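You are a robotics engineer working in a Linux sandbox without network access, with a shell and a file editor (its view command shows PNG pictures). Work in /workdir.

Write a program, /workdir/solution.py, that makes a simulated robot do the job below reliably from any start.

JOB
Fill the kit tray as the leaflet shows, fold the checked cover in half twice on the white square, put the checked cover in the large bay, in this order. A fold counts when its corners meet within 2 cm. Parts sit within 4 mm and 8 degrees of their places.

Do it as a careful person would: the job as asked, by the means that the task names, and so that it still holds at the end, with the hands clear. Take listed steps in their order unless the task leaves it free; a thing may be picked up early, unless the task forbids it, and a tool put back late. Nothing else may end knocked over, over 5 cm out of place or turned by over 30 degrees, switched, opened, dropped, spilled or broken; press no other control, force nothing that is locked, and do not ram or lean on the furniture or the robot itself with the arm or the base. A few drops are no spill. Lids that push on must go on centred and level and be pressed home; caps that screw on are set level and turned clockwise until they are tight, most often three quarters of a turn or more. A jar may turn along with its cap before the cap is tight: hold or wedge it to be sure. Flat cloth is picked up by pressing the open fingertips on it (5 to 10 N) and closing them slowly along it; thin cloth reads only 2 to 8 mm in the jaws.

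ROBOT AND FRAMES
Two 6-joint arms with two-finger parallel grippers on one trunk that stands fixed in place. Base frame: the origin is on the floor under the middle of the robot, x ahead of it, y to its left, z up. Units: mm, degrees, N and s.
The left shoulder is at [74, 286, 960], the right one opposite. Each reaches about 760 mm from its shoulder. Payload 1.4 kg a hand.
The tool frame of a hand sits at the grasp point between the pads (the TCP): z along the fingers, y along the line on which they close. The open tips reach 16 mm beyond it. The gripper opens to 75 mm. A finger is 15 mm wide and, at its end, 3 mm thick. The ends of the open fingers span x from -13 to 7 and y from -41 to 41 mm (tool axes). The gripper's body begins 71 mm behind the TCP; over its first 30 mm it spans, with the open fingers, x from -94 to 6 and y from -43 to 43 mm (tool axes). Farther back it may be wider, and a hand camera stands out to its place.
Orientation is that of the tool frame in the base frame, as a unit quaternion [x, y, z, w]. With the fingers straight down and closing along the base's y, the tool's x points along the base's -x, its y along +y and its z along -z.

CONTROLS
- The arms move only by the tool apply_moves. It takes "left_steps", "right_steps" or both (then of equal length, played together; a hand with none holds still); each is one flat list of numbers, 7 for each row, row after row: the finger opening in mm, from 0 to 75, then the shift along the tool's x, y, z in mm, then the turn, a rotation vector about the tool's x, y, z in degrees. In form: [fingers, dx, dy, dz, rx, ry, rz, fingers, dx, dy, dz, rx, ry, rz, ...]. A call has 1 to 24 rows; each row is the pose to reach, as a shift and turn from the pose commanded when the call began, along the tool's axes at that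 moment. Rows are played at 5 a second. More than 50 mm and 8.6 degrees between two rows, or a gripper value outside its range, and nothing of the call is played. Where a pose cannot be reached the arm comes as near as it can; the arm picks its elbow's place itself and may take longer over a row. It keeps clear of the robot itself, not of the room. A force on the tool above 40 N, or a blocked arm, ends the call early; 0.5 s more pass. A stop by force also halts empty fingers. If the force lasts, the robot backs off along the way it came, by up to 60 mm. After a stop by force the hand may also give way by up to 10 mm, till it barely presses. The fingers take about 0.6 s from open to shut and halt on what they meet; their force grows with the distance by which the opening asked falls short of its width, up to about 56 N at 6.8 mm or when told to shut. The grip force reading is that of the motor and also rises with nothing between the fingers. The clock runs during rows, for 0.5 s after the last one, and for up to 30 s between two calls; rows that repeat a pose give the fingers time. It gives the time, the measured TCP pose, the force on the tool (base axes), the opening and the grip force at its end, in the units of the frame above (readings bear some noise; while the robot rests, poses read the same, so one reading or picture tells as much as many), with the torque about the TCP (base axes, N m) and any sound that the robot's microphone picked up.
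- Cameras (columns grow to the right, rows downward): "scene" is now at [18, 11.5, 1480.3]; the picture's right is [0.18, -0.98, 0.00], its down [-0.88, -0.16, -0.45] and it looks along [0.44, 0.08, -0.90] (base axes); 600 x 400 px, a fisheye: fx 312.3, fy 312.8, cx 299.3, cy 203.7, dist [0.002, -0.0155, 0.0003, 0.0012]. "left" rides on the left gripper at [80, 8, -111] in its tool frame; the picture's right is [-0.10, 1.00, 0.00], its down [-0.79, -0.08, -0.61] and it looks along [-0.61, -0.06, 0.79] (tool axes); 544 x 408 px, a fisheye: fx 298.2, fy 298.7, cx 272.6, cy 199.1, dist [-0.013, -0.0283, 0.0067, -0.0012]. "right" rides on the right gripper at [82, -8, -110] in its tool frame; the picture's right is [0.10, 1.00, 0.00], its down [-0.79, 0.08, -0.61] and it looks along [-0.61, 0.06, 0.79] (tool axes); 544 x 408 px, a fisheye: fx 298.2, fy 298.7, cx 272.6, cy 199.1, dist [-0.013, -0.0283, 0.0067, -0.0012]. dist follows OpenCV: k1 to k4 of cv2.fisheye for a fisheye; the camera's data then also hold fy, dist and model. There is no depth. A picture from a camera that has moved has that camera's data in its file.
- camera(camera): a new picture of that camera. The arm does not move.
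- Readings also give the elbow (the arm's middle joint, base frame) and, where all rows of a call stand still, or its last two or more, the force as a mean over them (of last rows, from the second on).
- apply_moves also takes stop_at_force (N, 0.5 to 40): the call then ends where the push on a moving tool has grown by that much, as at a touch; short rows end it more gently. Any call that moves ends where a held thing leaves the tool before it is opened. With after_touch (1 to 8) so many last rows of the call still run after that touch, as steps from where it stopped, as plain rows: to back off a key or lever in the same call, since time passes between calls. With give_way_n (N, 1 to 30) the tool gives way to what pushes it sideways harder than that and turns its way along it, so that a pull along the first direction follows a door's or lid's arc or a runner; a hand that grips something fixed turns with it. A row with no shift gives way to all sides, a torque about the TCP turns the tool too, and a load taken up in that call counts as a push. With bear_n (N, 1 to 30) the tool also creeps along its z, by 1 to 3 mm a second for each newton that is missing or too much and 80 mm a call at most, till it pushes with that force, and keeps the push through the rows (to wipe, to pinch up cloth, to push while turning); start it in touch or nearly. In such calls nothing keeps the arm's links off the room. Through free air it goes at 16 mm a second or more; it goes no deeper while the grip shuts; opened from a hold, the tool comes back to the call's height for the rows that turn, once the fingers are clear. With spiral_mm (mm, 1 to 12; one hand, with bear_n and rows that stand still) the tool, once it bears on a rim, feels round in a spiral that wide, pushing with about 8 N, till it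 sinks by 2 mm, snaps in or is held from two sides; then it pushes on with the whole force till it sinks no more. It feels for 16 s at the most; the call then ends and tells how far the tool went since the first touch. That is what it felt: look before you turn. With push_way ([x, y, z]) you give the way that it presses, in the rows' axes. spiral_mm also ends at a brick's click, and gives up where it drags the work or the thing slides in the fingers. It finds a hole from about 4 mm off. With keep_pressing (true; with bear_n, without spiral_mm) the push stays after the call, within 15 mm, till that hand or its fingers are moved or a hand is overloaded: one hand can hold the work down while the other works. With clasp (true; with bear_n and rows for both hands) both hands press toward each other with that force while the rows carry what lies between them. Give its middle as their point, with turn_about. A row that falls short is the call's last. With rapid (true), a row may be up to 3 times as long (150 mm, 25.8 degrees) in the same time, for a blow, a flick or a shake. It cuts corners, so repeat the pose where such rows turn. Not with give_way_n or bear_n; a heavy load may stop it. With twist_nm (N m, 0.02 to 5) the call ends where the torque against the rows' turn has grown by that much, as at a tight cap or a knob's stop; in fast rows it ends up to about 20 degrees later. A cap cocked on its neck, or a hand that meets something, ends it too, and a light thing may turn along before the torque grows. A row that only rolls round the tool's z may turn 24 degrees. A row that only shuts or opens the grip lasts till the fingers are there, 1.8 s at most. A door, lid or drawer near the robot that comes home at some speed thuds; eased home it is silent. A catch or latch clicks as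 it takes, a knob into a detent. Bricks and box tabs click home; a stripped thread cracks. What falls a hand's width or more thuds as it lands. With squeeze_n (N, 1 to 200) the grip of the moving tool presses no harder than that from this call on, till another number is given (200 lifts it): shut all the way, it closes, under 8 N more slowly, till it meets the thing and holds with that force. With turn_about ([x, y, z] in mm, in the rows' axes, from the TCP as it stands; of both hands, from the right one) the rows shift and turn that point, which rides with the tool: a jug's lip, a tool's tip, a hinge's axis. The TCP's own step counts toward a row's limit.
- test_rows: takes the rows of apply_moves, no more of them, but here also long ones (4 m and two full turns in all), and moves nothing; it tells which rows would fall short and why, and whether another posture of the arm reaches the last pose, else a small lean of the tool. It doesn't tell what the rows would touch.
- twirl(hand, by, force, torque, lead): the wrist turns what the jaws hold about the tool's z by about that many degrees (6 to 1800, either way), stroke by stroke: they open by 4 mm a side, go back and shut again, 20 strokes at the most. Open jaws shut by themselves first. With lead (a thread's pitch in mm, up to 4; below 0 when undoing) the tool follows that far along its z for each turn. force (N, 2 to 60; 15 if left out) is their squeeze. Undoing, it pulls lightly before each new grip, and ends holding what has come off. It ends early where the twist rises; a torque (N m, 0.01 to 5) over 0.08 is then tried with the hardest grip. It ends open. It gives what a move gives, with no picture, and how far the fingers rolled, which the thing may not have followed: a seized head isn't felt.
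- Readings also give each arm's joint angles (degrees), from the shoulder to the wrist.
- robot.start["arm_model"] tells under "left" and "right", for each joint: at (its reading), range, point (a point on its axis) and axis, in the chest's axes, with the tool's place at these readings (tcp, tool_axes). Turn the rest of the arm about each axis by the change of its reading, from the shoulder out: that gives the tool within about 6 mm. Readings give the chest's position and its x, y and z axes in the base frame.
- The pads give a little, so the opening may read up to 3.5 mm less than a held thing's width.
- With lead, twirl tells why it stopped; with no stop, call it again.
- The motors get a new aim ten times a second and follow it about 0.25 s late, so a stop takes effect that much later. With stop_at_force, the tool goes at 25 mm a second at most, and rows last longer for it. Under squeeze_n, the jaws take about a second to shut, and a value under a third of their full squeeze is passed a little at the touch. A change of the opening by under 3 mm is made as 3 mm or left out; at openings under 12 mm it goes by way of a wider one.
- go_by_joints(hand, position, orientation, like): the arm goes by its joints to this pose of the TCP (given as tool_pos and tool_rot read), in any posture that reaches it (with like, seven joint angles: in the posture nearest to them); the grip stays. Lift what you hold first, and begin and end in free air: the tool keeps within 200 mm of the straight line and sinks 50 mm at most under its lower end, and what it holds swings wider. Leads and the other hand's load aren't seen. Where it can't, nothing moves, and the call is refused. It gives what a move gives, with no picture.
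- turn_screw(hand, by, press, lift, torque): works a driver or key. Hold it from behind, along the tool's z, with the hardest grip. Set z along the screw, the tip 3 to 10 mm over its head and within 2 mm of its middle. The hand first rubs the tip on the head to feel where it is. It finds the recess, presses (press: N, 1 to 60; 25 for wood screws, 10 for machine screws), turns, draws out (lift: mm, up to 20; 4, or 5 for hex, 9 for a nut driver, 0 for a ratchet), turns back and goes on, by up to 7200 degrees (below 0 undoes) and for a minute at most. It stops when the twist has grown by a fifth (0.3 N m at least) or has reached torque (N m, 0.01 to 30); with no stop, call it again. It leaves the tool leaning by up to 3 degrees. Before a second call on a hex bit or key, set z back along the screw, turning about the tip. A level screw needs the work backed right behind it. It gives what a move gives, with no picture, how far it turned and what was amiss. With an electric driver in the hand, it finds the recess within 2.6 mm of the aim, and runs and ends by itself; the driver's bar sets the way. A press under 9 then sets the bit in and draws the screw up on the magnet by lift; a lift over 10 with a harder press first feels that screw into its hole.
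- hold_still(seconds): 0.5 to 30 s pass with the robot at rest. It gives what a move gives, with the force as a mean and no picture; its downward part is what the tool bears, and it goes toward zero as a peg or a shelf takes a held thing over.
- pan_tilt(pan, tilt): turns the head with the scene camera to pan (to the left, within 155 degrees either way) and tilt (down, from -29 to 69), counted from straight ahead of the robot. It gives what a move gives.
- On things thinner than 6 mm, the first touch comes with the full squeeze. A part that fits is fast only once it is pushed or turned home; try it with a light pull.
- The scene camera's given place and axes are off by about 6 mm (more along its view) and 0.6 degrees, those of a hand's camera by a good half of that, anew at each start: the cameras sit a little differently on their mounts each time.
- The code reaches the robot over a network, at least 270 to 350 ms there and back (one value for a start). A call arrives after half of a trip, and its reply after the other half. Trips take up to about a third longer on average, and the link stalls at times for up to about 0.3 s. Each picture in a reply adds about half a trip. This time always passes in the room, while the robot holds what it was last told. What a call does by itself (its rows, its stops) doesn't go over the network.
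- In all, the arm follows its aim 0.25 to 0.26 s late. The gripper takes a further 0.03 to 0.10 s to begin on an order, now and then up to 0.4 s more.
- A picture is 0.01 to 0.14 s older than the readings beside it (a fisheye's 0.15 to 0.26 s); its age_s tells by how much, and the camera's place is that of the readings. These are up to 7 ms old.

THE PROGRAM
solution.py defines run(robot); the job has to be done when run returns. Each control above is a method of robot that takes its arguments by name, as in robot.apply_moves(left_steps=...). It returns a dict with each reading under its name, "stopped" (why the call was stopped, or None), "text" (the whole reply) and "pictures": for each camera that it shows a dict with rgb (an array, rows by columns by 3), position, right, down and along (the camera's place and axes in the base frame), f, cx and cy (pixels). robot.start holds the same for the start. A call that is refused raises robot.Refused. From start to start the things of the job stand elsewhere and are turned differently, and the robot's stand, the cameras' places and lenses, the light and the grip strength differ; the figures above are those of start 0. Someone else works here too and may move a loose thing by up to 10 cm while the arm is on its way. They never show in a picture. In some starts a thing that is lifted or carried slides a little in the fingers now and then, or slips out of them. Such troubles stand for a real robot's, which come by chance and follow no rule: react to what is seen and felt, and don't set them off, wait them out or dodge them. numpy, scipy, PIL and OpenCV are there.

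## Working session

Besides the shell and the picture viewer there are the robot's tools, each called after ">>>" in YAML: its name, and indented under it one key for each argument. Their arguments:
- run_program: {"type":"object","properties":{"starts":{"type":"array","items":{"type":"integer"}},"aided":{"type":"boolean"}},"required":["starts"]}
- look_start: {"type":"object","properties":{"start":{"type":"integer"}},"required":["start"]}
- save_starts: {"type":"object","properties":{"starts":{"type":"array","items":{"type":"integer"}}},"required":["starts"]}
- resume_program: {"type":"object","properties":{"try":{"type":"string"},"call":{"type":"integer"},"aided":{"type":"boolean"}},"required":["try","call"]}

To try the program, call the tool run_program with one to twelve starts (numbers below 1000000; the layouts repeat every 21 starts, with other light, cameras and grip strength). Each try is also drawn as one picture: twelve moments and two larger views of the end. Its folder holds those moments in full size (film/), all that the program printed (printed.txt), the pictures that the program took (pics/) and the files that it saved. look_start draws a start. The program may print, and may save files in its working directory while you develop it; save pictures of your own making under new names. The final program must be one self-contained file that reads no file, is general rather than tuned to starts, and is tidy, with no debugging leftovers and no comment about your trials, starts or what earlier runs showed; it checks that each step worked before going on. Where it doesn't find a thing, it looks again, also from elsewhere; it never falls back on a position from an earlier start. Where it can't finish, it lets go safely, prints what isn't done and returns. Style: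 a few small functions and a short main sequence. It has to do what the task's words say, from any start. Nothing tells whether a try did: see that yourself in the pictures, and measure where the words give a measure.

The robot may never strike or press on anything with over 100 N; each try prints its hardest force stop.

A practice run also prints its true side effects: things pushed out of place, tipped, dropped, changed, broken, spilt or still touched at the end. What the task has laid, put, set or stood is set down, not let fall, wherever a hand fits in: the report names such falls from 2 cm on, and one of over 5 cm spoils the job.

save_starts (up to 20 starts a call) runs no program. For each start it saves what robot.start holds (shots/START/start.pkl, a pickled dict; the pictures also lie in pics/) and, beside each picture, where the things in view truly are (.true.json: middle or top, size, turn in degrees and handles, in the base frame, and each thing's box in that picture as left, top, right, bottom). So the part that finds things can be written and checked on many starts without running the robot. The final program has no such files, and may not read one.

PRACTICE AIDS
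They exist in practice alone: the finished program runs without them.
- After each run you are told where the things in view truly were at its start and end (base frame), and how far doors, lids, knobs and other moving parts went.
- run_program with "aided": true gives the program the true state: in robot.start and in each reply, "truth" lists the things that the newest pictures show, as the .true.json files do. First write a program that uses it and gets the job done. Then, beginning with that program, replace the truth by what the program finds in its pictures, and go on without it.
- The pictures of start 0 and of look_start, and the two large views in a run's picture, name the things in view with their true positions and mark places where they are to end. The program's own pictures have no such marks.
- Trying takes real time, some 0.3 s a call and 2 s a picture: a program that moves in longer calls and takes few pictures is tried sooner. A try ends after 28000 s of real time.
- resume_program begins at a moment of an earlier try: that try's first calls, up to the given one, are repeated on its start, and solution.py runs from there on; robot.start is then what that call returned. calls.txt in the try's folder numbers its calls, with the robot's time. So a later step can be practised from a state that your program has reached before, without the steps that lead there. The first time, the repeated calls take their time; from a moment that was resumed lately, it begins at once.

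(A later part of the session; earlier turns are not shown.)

```bash
cd /workdir; ls; wc -l src/*.py exp/*.py dev/*; cat exp/clothlib.py
```

```text
__pycache__
bak
dev
exp
m.png
m2.png
pics
runs
shots
solution.py
src
start0
tools_show.py
      107 src/a_geometry.py
      300 src/b_vision.py
       46 src/c_cover.py
       59 src/d_bench.py
      223 src/e_arm.py
       63 src/f_calibrate.py
      177 src/h_cloth.py
       62 exp/cloth1.py
       38 exp/cloth2.py
       17 exp/cloth3.py
       16 exp/cloth4.py
       15 exp/cloth5.py
      177 exp/clothlib.py
       19 exp/collect.py
       46 exp/common.py
        8 exp/g1.py
       22 exp/g2.py
       17 exp/g3.py
       12 exp/g4.py
       19 exp/g5.py
        7 exp/g6.py
       21 exp/g7.py
       14 exp/probe.py
       71 dev/base0.py
        3 dev/build.sh
       24 dev/cam0.py
   253542 dev/fing.pkl
       64 dev/fit0.py
     2648 dev/fits12.pkl
       16 dev/kin_probe.py
        7 dev/layouts.py
       28 dev/lib.py
       15 dev/mont.py
       22 dev/plot.py
       17 dev/show.py
       18 dev/t1.py
       32 dev/t10.py
       15 dev/t11.py
       46 dev/t12.py
        8 dev/t13.py
       12 dev/t14.py
       17 dev/t15.py
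       22 dev/t16.py
       22 dev/t17.py
       14 dev/t2.py
       27 dev/t20.py
       13 dev/t21.py
       13 dev/t22.py
       28 dev/t23.py
       19 dev/t24.py
       17 dev/t25.py
       12 dev/t26.py
       18 dev/t27.py
       21 dev/t28.py
       18 dev/t29.py
       44 dev/t3.py
       21 dev/t4.py
       17 dev/t5.py
       11 dev/t6.py
       45 dev/t7.py
       13 dev/t8.py
       17 dev/t9.py
    12494 dev/trayviews.pkl
    12549 dev/trayviews2.pkl
        2 dev/x.sh
   283547 total
def truth(robot,tag):
    r=shot(robot,'scene',what=tag); c=tlist(r,'checked cover')
    return np.array(c[0]['own_corners']),c[0]
def desc(res):
    if res is None: return '-'
    return '%.0f:'%res[0]+','.join('%s%+d/%d'%(A.side[0],heading(np.cross(P[0][1][:,1],UP)),np.degrees(np.arcsin(-P[0][1][2,0]))) for A,P in res[1].items())
TAG=['']; SHIFT=[0]
def handshot(A,tag):
    shot(A.robot,A.side,what=TAG[0]+tag,campose=A.camera_pose(),pose=A.pose(),width=A.width)
_pinch,_let_go,_carry=pinch,let_go,carry
def pinch(poses,**kw):
    ok=_pinch(poses,**kw); print('  pinch',[(A.width,(A.pose()[0]-poses[A][0]).round().astype(int).tolist()) for A in poses],end=' ')
    for A in poses: handshot(A,'pinch')
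    return ok
def carry(poses,step,**kw):
    if step==15:
        for A in poses: handshot(A,'hover')
    r=_carry(poses,step,**kw)
    if step==13:
        for A in poses: handshot(A,'hang')
    return r
def let_go(arms):
    print('end',[A.width for A in arms])
    for A in arms: handshot(A,'laid')
    _let_go(arms)
def report(k,way,c):
    B=np.array([way,np.cross(UP,way)]); d=(k-k[3])@B.T
    print('  =>',TAG[0],d[:3].round().astype(int).tolist(),'max %.0f'%norm(k[:,None]-k).max(),'top',c['top_z']-740,'open',c['lies_open'])
def drag(bench,cover):
    L=bench.arms[0]; shift=at(bench.square)+[-45,-35,0]-cover.middle; way=unit(shift); grip=cover.crossing(cover.middle,way)-40*way
    plan=plan_holds({L:[grip,grip+shift+3*UP]},[heading(way)+90]*2,dict(left=(0,)))
    pinch({L:plan[1][L][0]}); carry({L:plan[1][L][1]},10); let_go([L])
def pose_for(A,spot,yaw,tilt=0):
    for t in range(tilt,50,4):
        P=tip_pose(spot,facing(yaw,t))
        if in_range(A.angles(*P),4): return P
    print('unreachable',A.side,spot,yaw); return P
def probe(A,spot,yaw,tag,lift=40,tilt=0,**kw):
    TAG[0]=tag; P=pose_for(A,spot,yaw,tilt); print(tag,end='')
    pinch({A:P},**kw); _carry({A:(P[0]+UP*lift,P[1])},10); handshot(A,'lift')
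    _carry({A:(P[0]+UP*5,P[1])},10); print('end',A.width); _let_go([A])
def lean_pose(A,spot,r):
    way=heading(spot-A.base)
    for lean in range(0,50,2):
        P=tip_pose(spot,about(2,way)@about(1,-lean)@about(2,-way)@r)
        if in_range(A.angles(*P),4): break
    return P
def path(A,poses,rest=1,opening=None):
    a=A.aims([A.angles(*P) for P in poses]); return play({A:a+a[-1:]*rest},{A:opening})
def ends(cover,out):
    "corners: (open-left, open-right, tube-left, tube-right)"
    k=sorted(cover.corners,key=lambda c:c@out); w=np.cross(UP,out)
    return sorted(k[2:],key=lambda c:-c@w)+sorted(k[:2],key=lambda c:-c@w)
def dipped(A,spot,yaw,outward,roll,tilt=0):
    for t in range(tilt,50,4):
        r=turn(np.cross(UP,outward)*roll)@facing(yaw,t); P=tip_pose(spot,r)
        if in_range(A.angles(*P),4): return P
    print('unreachable'); return P
def probe2(A,P,tag,lift=40,**kw):
    TAG[0]=tag; print(tag,end='')
    pinch({A:P},**kw); r=A.pose()[1]; print('level %.1f'%np.degrees(r[2,1]-P[1][2,1]),end=' '); _carry({A:(P[0]+UP*lift,P[1])},10); handshot(A,'lift')
    _carry({A:(P[0]+UP*5,P[1])},10); print('end',A.width); _let_go([A])
def variant():
    import os
    n=int(open('/tmp/variant').read()) if os.path.exists('/tmp/variant') else 0
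    open('/tmp/variant','w').write(str(n+1)); return n
def stack(k,way,c=None):
    "corners relative to the bottom static one: top static, inner moved, outer moved; (along way, outward)"
    B=np.array([way,np.cross(way,UP)]); d=(k[[3,2,1]]-k[0])@B.T
    return '%s max %.0f'%(d.round().astype(int).tolist(),norm(k[:,None]-k).max())+(' top %d open %.2f'%(c['top_z']-740,c['lies_open']) if c else '')
def scoop(A,edge,inward,r0,w=44,gap=6,pin=1.0,h=3.5,top=25,force=7.0):
    def pose(width):
        r=turn(np.cross(inward,UP)*min(top,np.degrees(np.arctan(h/(width+3)))))@r0
        outer=edge+inward*(-gap+(w-width)*(0.5+0.5*pin)); y=r[:,1]*np.sign(r[:,1]@inward)
        return tip_pose(outer,r)[0]+y*width/2,r
    p,r=pose(w); A.travel(A.angles(p+50*UP,r),opening=w); _carry({A:(p+12*UP,r)},15); A.settle(p+6*UP,r,1.5,2)
    qs=[A.angles(p+z*UP,r) for z in(3,1,0)]; rows=A.aims(qs); push=strain(qs[-1],-force*UP)
    play({A:rows+[rows[-1]+s*push for s in(.5,1,1)]},{}); z0=(A.pose()[0]-p)
    for _ in range(5):
        ws=np.maximum(0,np.arange(min(A.width,w)-4,-12,-4)); base=A.friction(qs[-1],A.way)
        rows=[A.angles(*pose(x)) for x in ws]; way=np.sign(A.angles(*pose(0))-qs[-1])*(abs(A.angles(*pose(0))-qs[-1])>1.0)
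        fr=A.friction(qs[-1],np.where(way!=0,way,A.way))
        if not play({A:[q+fr+push for q in rows]},{A:ws})['stopped']: break
    P=A.pose(); print(' scoop w %.1f'%A.width,z0.round().astype(int).tolist(),(P[0]-pose(0)[0]).round().astype(int).tolist(),'lean %.0f'%np.degrees(np.arcsin(P[1][:,2]@inward)),end='')
    handshot(A,'pinch'); return edge+inward*(-gap+w*(0.5+0.5*pin))
def lean_to(A,P):
    return lean_pose(A,P[0]+np.clip(-40*P[1][2,0],-7,7)*P[1][:,0]+15.5*P[1][:,2],P[1])
def pressed(A,P,force,rows=3):
    qs=[A.angles(P[0]+z*UP,P[1]) for z in(3,1,0)]; a=A.aims(qs); push=strain(qs[-1],-force*UP)
    play({A:a+[a[-1]+s*push for s in(.5,1,1)]},{}); return a[-1]+push
def shut(A,aim):
    for _ in range(4):
        ws=np.maximum(0,np.arange(min(A.width,A.opening)-4,-12,-4))
        if not play({A:[aim]*len(ws)},{A:ws})['stopped']: break
def shove(A,edge,inward,r0,w=44,gap=8,s=20,f1=4.,f2=8.,dip=2,pre=-3):
    def pose(inner,roll):
        r=turn(np.cross(inward,UP)*roll)@r0; y=r[:,1]*np.sign(r[:,1]@inward)
        return tip_pose(inner,r)[0]-y*w/2,r
    inner=edge+inward*(w-gap)+2*UP
    if s:
        p,r=pose(inner,pre); A.travel(A.angles(p+50*UP,r),opening=w); _carry({A:(p+12*UP,r)},15); A.settle(p+6*UP,r,1.5,2)
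        pressed(A,(p,r),f1); p0=A.pose()[0]; cmd=0
        for _ in range(3):
            miss=s-(A.pose()[0]-p0)@inward
            if miss<2: break
            qs=[A.angles(p+inward*x,r) for x in np.linspace(cmd,cmd+miss+2,5)[1:]]; cmd+=miss+2; push=strain(qs[-1],-f1*UP)
            a=[q+A.friction(q,np.sign(qs[-1]-A.angles(p,r)))+push for q in qs]; play({A:a+a[-1:]},{})
        got=(A.pose()[0]-p0)@inward; print(' shoved %.0f/%.0f'%(got,cmd),end=''); handshot(A,'shoved')
        P=A.pose(); _carry({A:(P[0]+8*UP,P[1])},5); inner=inner+inward*got
    p,r=pose(inner,dip)
    if not s: A.travel(A.angles(p+50*UP,r),opening=w); _carry({A:(p+12*UP,r)},15)
    A.settle(p+6*UP,r,1.5,2); aim=pressed(A,(p,r),f2); handshot(A,'press'); z0=A.pose()[0]-p; shut(A,aim)
    print(' w %.1f'%A.width,z0.round().astype(int).tolist(),(A.pose()[0]-p).round().astype(int).tolist(),end=''); handshot(A,'pinch')
    return at(A.pose()[0])
def reopen(A,aim,w):
    ws=np.minimum(w,np.arange(A.width+4,w+8,4)); play({A:[aim]*len(ws)},{A:ws})
def shut_to(A,aim,final):
    for _ in range(4):
        ws=np.maximum(final,np.arange(min(A.width,A.opening)-4,final-12,-4))
        if not play({A:[aim]*len(ws)},{A:ws})['stopped']: break
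def grab(A,P,w,f=7):
    p,r=P; A.travel(A.angles(p+45*UP,r),opening=w); _carry({A:(p+14*UP,r)},15); A.settle(p+7*UP,r,1.5,2); aim=pressed(A,(p,r),f); handshot(A,'press'); shut(A,aim); handshot(A,'pinch')
    print(' w',A.width,(A.pose()[0]-p).round().astype(int).tolist(),end='')
def along(A,spots,r,step=12,rest=1):
    spots=np.array(spots); s=np.r_[0,np.cumsum(norm(np.diff(spots,axis=0)))]; t=np.linspace(0,s[-1],int(s[-1]/step)+2)[1:]
    rr=r if callable(r) else (lambda u:r)
    return path(A,[lean_pose(A,np.array([np.interp(x,s,c) for c in spots.T]),rr(x/s[-1])) for x in t],rest=rest)
def release(A,w=30,shift=0*UP):
    p,r=A.pose(); path(A,[lean_to(A,(p+UP*h+shift*s,r)) for h,s in((0,0),(0,.2),(1,.5),(5,.8),(20,1),(45,1),(70,1),(90,1))],opening=[A.width+x*w for x in(.2,.5,.8,1)])
def trail(end,way,n):
    return [end-way*a*n+UP*b*n for a,b in((1.55,1.08),(1.2,.9),(.85,.7),(.4,.36),(0,.04))]
def close_to(A,aim,to,step=4):
    for _ in range(3):
        ws=np.maximum(to,np.arange(min(A.width,A.opening)-step,to-step*(2+(to==0)),-step))
        if not len(ws) or not play({A:[aim]*len(ws)},{A:ws})['stopped']: break
def tighten(A,tries=4):
    for i in range(tries):
        if A.width<5.2: break
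        print('>%.1f'%A.width,end=''); aim=A.aims([A.q])[-1]; p,r=A.pose(); dz=(0,3,-3,3)[i]
        a=A.aims([A.angles(p+dz*UP,r)])[-1]
        play({A:[aim,a,a]},{A:A.width+9}); close_to(A,a,0,40)
    print('=%.1f'%A.width,end='')
def clamp(A,pin,nose,r0,w=58,dip=2,force=9.):
    r=turn(np.cross(UP,nose)*dip)@r0; y=r[:,1]*np.sign(r[:,1]@nose)
    pose=lambda width:(tip_pose(pin+5*UP,r)[0]+y*width/2,r)
    p,r=pose(w); A.travel(A.angles(p+55*UP,r),opening=w); _carry({A:(p+25*UP,r)},15); A.settle(p+8*UP,r,1.5,2); pressed(A,(p,r),force); handshot(A,'press'); z0=A.pose()[0]-p
    q0,q1=A.angles(p,r),A.angles(*pose(0)); push=strain(q0,-force*UP); fr=A.friction(q0,np.where(abs(q1-q0)>.6,np.sign(q1-q0),A.way))
    for _ in range(5):
        ws=np.maximum(0,np.arange(min(A.width,w)-4,-12,-4))
        if not play({A:[A.angles(*pose(max(x,8)))+fr+push for x in ws]},{A:ws})['stopped']: break
    print(' clamp w %.1f'%A.width,z0.round().astype(int).tolist(),(A.pose()[0]-pose(A.width)[0]).round().astype(int).tolist(),end=''); handshot(A,'pinch')
def fold2(robot,bench,d=68,w=74,w2=74,f=10,mid=38,mid2=38,h=14,bias=0,roll=0,n=115,to=-120,step=4):
    L=bench.arms[0]; X=np.array([1.,0,0])
    cover=Cover(bench.look(),bench.square); k0,c=truth(robot,'before'); ol,o_r,tl,tr=ends(cover,X); way=unit(o_r-ol); out=np.cross(UP,way)
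    span=lambda k: np.array([norm(k[2]-k[3]),norm(k[0]-k[1])])
    def note(tag):
        handshot(L,tag); k,c=truth(robot,'x'); print(' %s %.1f'%(tag,L.width),(span(k0)-span(k)).round().astype(int).tolist(),((k-k0)@way).round().astype(int).tolist(),end='')
    g=(ol+o_r)/2-d*out-bias*way; r=facing(heading(out)); TAG[0]='2'; p,r=tip_pose(g+2*UP,r); print('off %.1f'%((g-k0.mean(0)-SHIFT[0])@way),end='')
    L.travel(L.angles(p+45*UP,r),opening=w); _carry({L:(p+14*UP,r)},15); L.settle(p+7*UP,r,1.5,2); aim=pressed(L,(p,r),f)
    close_to(L,aim,mid); L.move(p+8*UP,r,rest=2); L.move(p+8*UP,r,opening=w2,rest=4); aim=pressed(L,(p,r),f); close_to(L,aim,mid2)
    if mid2: L.settle(p+h*UP,r,1.5,2); close_to(L,L.aims([L.q])[-1],0,step)
    tighten(L); note('shut'); end=g+way*(g[1]-bench.square[1]-to); T=trail(end,way,n)
    along(L,[g+UP*10,g+UP*n*1.25],r,rest=3); handshot(L,'hang'); k,c=truth(robot,'x'); print(' hang',(k[[0,3,2,1],2]-740).astype(int).tolist())
    along(L,[g+UP*n*1.25,T[0]],r,25,rest=4); along(L,T,lambda u:turn(np.cross(UP,way)*roll*u)@r); handshot(L,'laid'); release(L,shift=way*roll*.7)
    bench.look(); k,c=truth(robot,'2done'); print('=>',stack(k,-way,c)); return way
def stow(robot,bench,way,depth=45,roll=45,d=0,tight=3,**kw):
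    R=bench.arms[1]; cover=Cover(bench.look(),bench.square); out=np.cross(UP,way); TAG[0]='3'
    nose=cover.crossing(cover.middle+d*out,way); pin=nose-depth*way; r=facing(heading(out))
    for t in range(0,40,4):
        r=facing(heading(out),t)
        if in_range(R.angles(*tip_pose(nose,r)),5): break
    clamp(R,pin,way,r,w=depth+13,**kw); tighten(R,tight); r=R.pose()[1]; n=148-depth
    bay=placed(np.array([0,-65,FLOOR]),bench.tray); y=about(2,bench.tray[2])[:,1]; r1=turn(np.cross(y,UP)*roll)@facing(bench.tray[2]); spin=turn_of(r.T@r1)
    along(R,[pin+5*UP,pin-way*25+UP*60,pin-way*45+UP*(n+85)],r,rest=2); handshot(R,'hang'); k,c=truth(robot,'3hang'); print(' hang',R.width,(k[[0,3,2,1],2]-740).astype(int).tolist())
    T=[bay+y*a+UP*b for a,b in((85,n+75),(62,n+15),(35,n-12),(5,n-42),(-22,n-72),(78-n-15,7))]
    along(R,[pin-way*45+UP*(n+85),T[0]],lambda u:r@turn(spin*u),25,rest=4); along(R,T,r1); handshot(R,'laid'); k,c=truth(robot,'x'); release(R,shift=-y*roll*.7)
    bench.look(); k,c=truth(robot,'3done'); print('=>',stack(k,y,c),'in bay',(np.array(c['centre'])-tlist(LOG[-1],'large bay')[0]['top']).round(),(k[0]-tlist(LOG[-1],'large bay')[0]['top']).round())
```

```bash
cd /workdir; cat src/a_geometry.py src/e_arm.py
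```

```text
"""Fill the kit tray, fold the checked cover twice and lay it in the large bay."""
from functools import lru_cache
from itertools import product

import cv2
import numpy as np
from scipy import ndimage
from scipy.optimize import least_squares
from scipy.spatial.distance import cdist
from scipy.spatial.transform import Rotation

TABLE = 740.0
UP = np.array([0.0, 0.0, 1.0])


class Trouble(Exception):
    """A step did not work out."""


# ---------------------------------------------------------------- geometry

def turn(vector):
    return Rotation.from_rotvec(vector, degrees=True).as_matrix()


def turn_of(matrix):
    return Rotation.from_matrix(matrix).as_rotvec(degrees=True)


def about(axis, degrees):
    c, s = np.cos(np.radians(degrees)), np.sin(np.radians(degrees))
    i, j = (axis + 1) % 3, (axis + 2) % 3
    m = np.zeros(np.shape(c) + (3, 3))
    m[..., axis, axis], m[..., i, i], m[..., i, j], m[..., j, i], m[..., j, j] = 1, c, -s, s, c
    return m


def dot(a, b):
    return (a * b).sum(-1)


def norm(v):
    return np.linalg.norm(v, axis=-1)


def unit(v):
    return v / (norm(v)[..., None] + 1e-12)


def heading(v):
    return np.degrees(np.arctan2(v[..., 1], v[..., 0]))


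def wrap(degrees):
    return (degrees + 180) % 360 - 180


def at(xy, height=0.0):
    """The point that lies so high over the table at xy."""
    return np.array([xy[0], xy[1], TABLE + height])


DOWN = np.diag([-1.0, 1.0, -1.0])


def facing(yaw, tilt=0.0):
    """Fingers down, jaws level, the hand's camera looking toward yaw and the tips leaning that way by tilt."""
    return about(2, yaw) @ about(1, -tilt) @ DOWN


# ---------------------------------------------------------------- kinematics

SHOULDER = {'left': np.array([60.0, 300.0, 960.0]), 'right': np.array([60.0, -300.0, 960.0])}
WRIST = np.array([44.0, 0.0, 166.3])
UPPER_ARM, FOREARM = 264.0, np.array([245.0, 0.0, 60.0])
LOWEST = np.array([-115.0, -60.0, 20.0, -85.0, -85.0, -114.0])
HIGHEST = np.array([115.0, 114.0, 165.0, 85.0, 85.0, 114.0])


def links(q):
    """Elbow, wrist and TCP from the shoulder, and the tool's axes, at the joint angles q (or at many such)."""
    yaw, lift, bend, pitch, side, roll = np.moveaxis(q, -1, 0)
    r = about(2, yaw)
    elbow = 20 * r[..., 0] + (r @ about(1, lift))[..., 2] * UPPER_ARM
    wrist = elbow + r @ about(1, lift + bend - 90) @ FOREARM
    r = r @ about(1, lift + bend + pitch - 180)
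    tool = r @ about(0, side) @ about(2, roll) @ DOWN
    return elbow, wrist, wrist - 74 * r[..., 2] + tool @ WRIST, tool


def solve(p, r):
    """The joint angles that put the TCP at p from the shoulder; a straight arm where it is too far."""
    w = p - r @ WRIST
    yaw = heading(w)
    m = about(2, -yaw) @ r @ DOWN
    pitch, side, roll = np.degrees([np.arctan2(m[..., 0, 2], m[..., 2, 2]), -np.arcsin(np.clip(m[..., 1, 2], -1, 1)),
                                    np.arctan2(m[..., 1, 0], m[..., 1, 1])])
    out, up = norm(w[..., :2]) - 20 + 74 * np.sin(np.radians(pitch)), w[..., 2] + 74 * np.cos(np.radians(pitch))
    fore = norm(FOREARM)
    bend = np.arccos(np.clip((out ** 2 + up ** 2 - UPPER_ARM ** 2 - fore ** 2) / (2 * UPPER_ARM * fore), -1, 1))
    lift = np.degrees(np.arctan2(out, up) - np.arctan2(fore * np.sin(bend), UPPER_ARM + fore * np.cos(bend)))
    elbow = np.degrees(bend + np.arctan2(FOREARM[2], FOREARM[0]))
    return np.stack([yaw, lift, elbow, pitch + 180 - lift - elbow, side, roll], -1)


def in_range(q, margin=0.0):
    return ((q > LOWEST + margin) & (q < HIGHEST - margin)).all(-1)


# ---------------------------------------------------------------- the arms

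SLACK = np.array([0.145, 0.055, 0.015, 0.03, 0.06, 0.05])
STIFFNESS = np.array([1.25, 1.25, 1.25, 0.18, 0.18, 0.18])  # N m per degree
# Joint offsets, shoulder shift, shoulder lean, sag and the camera's turn on its mount: as is usual, and how unsure.
USUAL_ERRORS = np.array([0] * 9 + [-0.1, -0.9] + [0.6] * 4 + [0] * 3, float)
ERROR_SPREAD = np.array([1, 1, 1, 3.5, 3.5, 3.5] + [15, 12, 5] + [0.35, 0.5] + [0.2] * 4 + [0.3] * 3)


def sag(q, errors):
    """How far each link truly stands from its motor's angle."""
    elbow, wrist, p, r = links(q)
    out = unit(wrist * [1, 1, 0])
    hand = p + r @ [-44, 0, -90]
    pitched = about(2, q[..., 0]) @ about(1, q[..., 1:4].sum(-1) - 180)
    arm = hand - wrist + 74 * pitched[..., 2]
    load = np.zeros(q.shape)
    load[..., 1] = dot(0.25 * elbow + 0.4 * wrist + 0.35 * hand, out) / 400
    load[..., 2] = dot(0.55 * wrist + 0.45 * hand - elbow, out) / 300
    load[..., 3] = dot(hand - wrist, out) / 100
    load[..., 4] = (arm[..., 0] * pitched[..., 1, 0] - arm[..., 1] * pitched[..., 0, 0]) / 100
    return errors[:6] + load * [0, *errors[11:15], 0]


def strain(q, force):
    """How far beyond q the soft joints have to be aimed for the fingertips to push with this force."""
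    _, _, p, r = links(q + np.degrees(0.001) * np.eye(7, 6))
    tips = p + 15 * r[..., 2]
    return (tips[:6] - tips[6]) @ force / STIFFNESS


class Arm:
    """One arm. q holds its joint angles as read; poses are true ones, by the calibration in errors and mount."""

    def __init__(self, robot, side, bench):
        self.robot, self.side, self.bench, self.base = robot, side, bench, SHOULDER[side]
        bench.arms.append(self)
        self.load = np.zeros((0, 4))
        self.errors = USUAL_ERRORS.copy()
        self.lag = np.zeros((2, 6))
        self.opening, self.q = 75.0, None
        self.read(robot.start)
        self.sent = p, r = links(self.q)[2:]
        view = View(robot.start['pictures'][side])
        self.mount = (view.p - self.base - p) @ r, r.T @ view.r

    def read(self, reply):
        self.reply = reply
        motors = solve(np.array(reply[self.side + '_tool_pos']) - self.base,
                       Rotation.from_quat(reply[self.side + '_tool_rot']).as_matrix())
        self.q = motors if self.q is None else np.clip(self.q, motors - SLACK, motors + SLACK)
        self.width = reply[self.side + '_width']
        self.force = np.array(reply[self.side + '_wrist_force'])

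    def pose(self, q=None):
        q = self.q if q is None else q
        p, r = links(q + sag(q, self.errors))[2:]
        lean = about(0, self.errors[9]) @ about(1, self.errors[10])
        return p @ lean.T + self.base + self.errors[6:9], lean @ r

    def angles(self, p, r):
        lean = about(0, self.errors[9]) @ about(1, self.errors[10])
        true = solve((p - self.base - self.errors[6:9]) @ lean, lean.T @ r)
        return true - sag(true - sag(true, self.errors), self.errors)

    def camera_pose(self, q=None):
        p, r = self.pose(q)
        return p + r @ self.mount[0], r @ turn(self.errors[15:]) @ self.mount[1]

    def look(self):
        view = View(self.robot.camera(camera=self.side)['pictures'][self.side])
        view.p, view.r = self.camera_pose()
        return view

    def line(self, p, r, step=40.0, count=None):
        p0, r0 = self.pose()
        spin = turn_of(r0.T @ r)
        n = count or int(max(1, np.ceil(norm(p - p0) / step), np.ceil(norm(spin) / 6)))
        return [(p0 + (p - p0) * k / n, r0 @ turn(spin * k / n)) for k in range(1, n + 1)]

    def friction(self, q, way):
        """How far ahead of q each joint has to be aimed to move that way."""
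        reach = norm(links(q)[2][:2])
        half = np.array([0.4, 0.42 + 0.00225 * reach, 0.87, 0.82, 0.82, 0.79])
        learnt = np.where(way > 0, self.lag[0], np.where(way < 0, self.lag[1], self.lag.mean(0)))
        return way * (half + SLACK) - [0, 0.15, 0.25, 0, 0, 0] + learnt

    def aims(self, path):
        """The joint angles to command so that the joints, which stick, follow the path."""
        held, ways = self.q, []
        for q in path:
            ways.append(np.sign(q - held) * (abs(q - held) > 0.12))
            held = np.where(ways[-1] != 0, q, held)
        for order in (1, -1):
            last = np.zeros(6)
            for way in ways[::order]:
                last = way[:] = np.where(way != 0, way, last)
        self.way = ways[-1]
        return [q + self.friction(q, way) for q, way in zip(path, ways)]

    def follow(self, path, opening=None, rest=1, learn=True, **options):
        aims = self.aims(path)
        play({self: aims + aims[-1:] * rest}, {self: opening}, **options)
        if learn:
            miss = np.clip(path[-1] - self.q, -0.8, 0.8)
            self.lag[0] += 0.4 * miss * (self.way > 0)
            self.lag[1] += 0.4 * miss * (self.way < 0)

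    def move(self, p, r, step=40.0, **options):
        self.follow([self.angles(*pose) for pose in self.line(p, r, step)], **options)

    def balls(self, q, opening=75.0, true=True):
        """Balls that cover hand and forearm: where they truly are, or where the robot's controller takes them to be."""
        elbow, wrist, p, r = links(q)
        p, r = self.pose(q) if true else (p + self.base, r)
        hand = hand_balls(opening)
        forearm = [(*(self.base + wrist + (elbow - wrist) * k), 45) for k in (0, 0.25, 0.5, 0.75)]
        return np.concatenate([np.column_stack([hand[:, :3] @ r.T + p, hand[:, 3]]), forearm])

    def room(self, q, opening=None, but=None):
        """How far the arm, with its load, stays from the things on the table at the joint angles q."""
        p, r = self.pose(q)
        load = np.column_stack([self.load[:, :3] @ r.T + p, self.load[:, 3]])
        balls = self.balls(q, self.opening if opening is None else opening)
        return self.bench.clearance(np.concatenate([balls, load]), but)

    def apart(self, q):
        """How far the arm stays from the other one at the joint angles q."""
        return min(gap_between(self.balls(q), arm.balls(arm.q)) for arm in self.bench.arms if arm is not self)

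    def reaches(self, q, margin=3.0):
        """Whether the joints can take these angles, clear of the robot's own body."""
        if not in_range(q, margin):
            return False
        x, y, z, radii = self.balls(q, true=False).T
        ledge, shoulder = np.max([x - 172, z - 862, abs(y) - 465], 0), np.hypot(x - 60, abs(y) - 300) - 60
        return bool((np.minimum(ledge, shoulder) > radii).all())

    def raised(self, q):
        """The same hand, higher up and not far out."""
        p, r = self.pose(q)
        out = (p - self.base) * [1, 1, 0]
        p = self.base + unit(out) * np.clip(norm(out), 300, 400) + UP * (max(p[2], TABLE + 190) - self.base[2])
        return np.clip(self.angles(p, r), LOWEST + 5, HIGHEST - 5)

    def travel(self, q, rest=1, **options):
        """Go to the joint angles q by the shortest of some ways that keeps clear of the things on the table."""
        up, over = self.raised(self.q), self.raised(q)

        def room(x):
            return min(self.room(x), self.apart(x))
        wanted = min(30, room(self.q) - 2, room(q) - 2)
        ways = []
        for stops in ([q], [over, q], [up, q], [up, over, q]):
            path = [self.q]
            for stop in stops:
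                path += list(np.linspace(path[-1], stop, int(abs(stop - path[-1]).max() / 4) + 2)[1:])
            ways.append((min(room(x) - 20 * (not self.reaches(x, -3)) for x in path[1:]), path[1:]))
            if ways[-1][0] >= wanted:
                break
        self.follow(max(ways, key=lambda way: way[0])[1], rest=rest, **options)

    def park(self):
        side = np.sign(self.base[1])
        q = self.angles(np.array([240, 610 * side, 990]), facing(50 * side, 12))
        if abs(q - self.q).max() > 4:
            self.travel(q)

    def settle(self, p, r, within=0.8, tries=4, **options):
        """Move to the pose, and again while the joints stick too far from it."""
        for _ in range(tries):
            self.move(p, r, rest=2, **options)
            if norm(self.pose()[0] - p) < within or self.reply['stopped']:
                break

    def reset_aim(self):
        """Command the pose that the arm is in, so that it is known again what the next rows count from."""
        self.sent = p, r = links(self.q)[2:]
        try:
            self.read(self.robot.go_by_joints(hand=self.side, position=(p + self.base).tolist(),
                                              orientation=Rotation.from_matrix(r).as_quat().tolist(),
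                                              like=list(self.reply[self.side + '_joint angles'])))
        except self.robot.Refused:
            pass


def play(aims, openings, **options):
    """Send the arms' aims, of equal count, as rows; steps that are too long for a row are divided."""
    arms = list(aims)
    rows = {arm: [] for arm in arms}
    last = {arm: arm.sent for arm in arms}
    for k in range(len(aims[arms[0]])):
        goal = {arm: links(aims[arm][k])[2:] for arm in arms}
        spin = {arm: turn_of(last[arm][1].T @ goal[arm][1]) for arm in arms}
        n = int(max(max(norm(goal[arm][0] - last[arm][0]) / 49, norm(spin[arm]) / 8.4) for arm in arms)) + 1
        for arm in arms:
            opening = openings.get(arm)
            if opening is not None:
                arm.opening = float(opening[min(k, len(opening) - 1)] if np.ndim(opening) else opening)
            p, r = last[arm]
            rows[arm] += [(p + (goal[arm][0] - p) * i / n, r @ turn(spin[arm] * i / n), arm.opening)
                          for i in range(1, n + 1)]
        last = goal
    for first in range(0, len(rows[arms[0]]), 24):
        steps = {}
        for arm in arms:
            p0, r0 = arm.sent
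            chunk = rows[arm][first:first + 24]
            steps[arm.side + '_steps'] = [float(x) for p, r, opening in chunk
                                          for x in (opening, *(p - p0) @ r0, *turn_of(r0.T @ r))]
            arm.sent = chunk[-1][:2]
        reply = arms[0].robot.apply_moves(**steps, **options)
        for arm in arms:
            arm.read(reply)
            if reply['stopped']:
                arm.sent = links(arm.q)[2:]
            elif arm.side + ' hand out of reach' in reply['text']:
                arm.reset_aim()
        if reply['stopped']:
            break
    return reply
```

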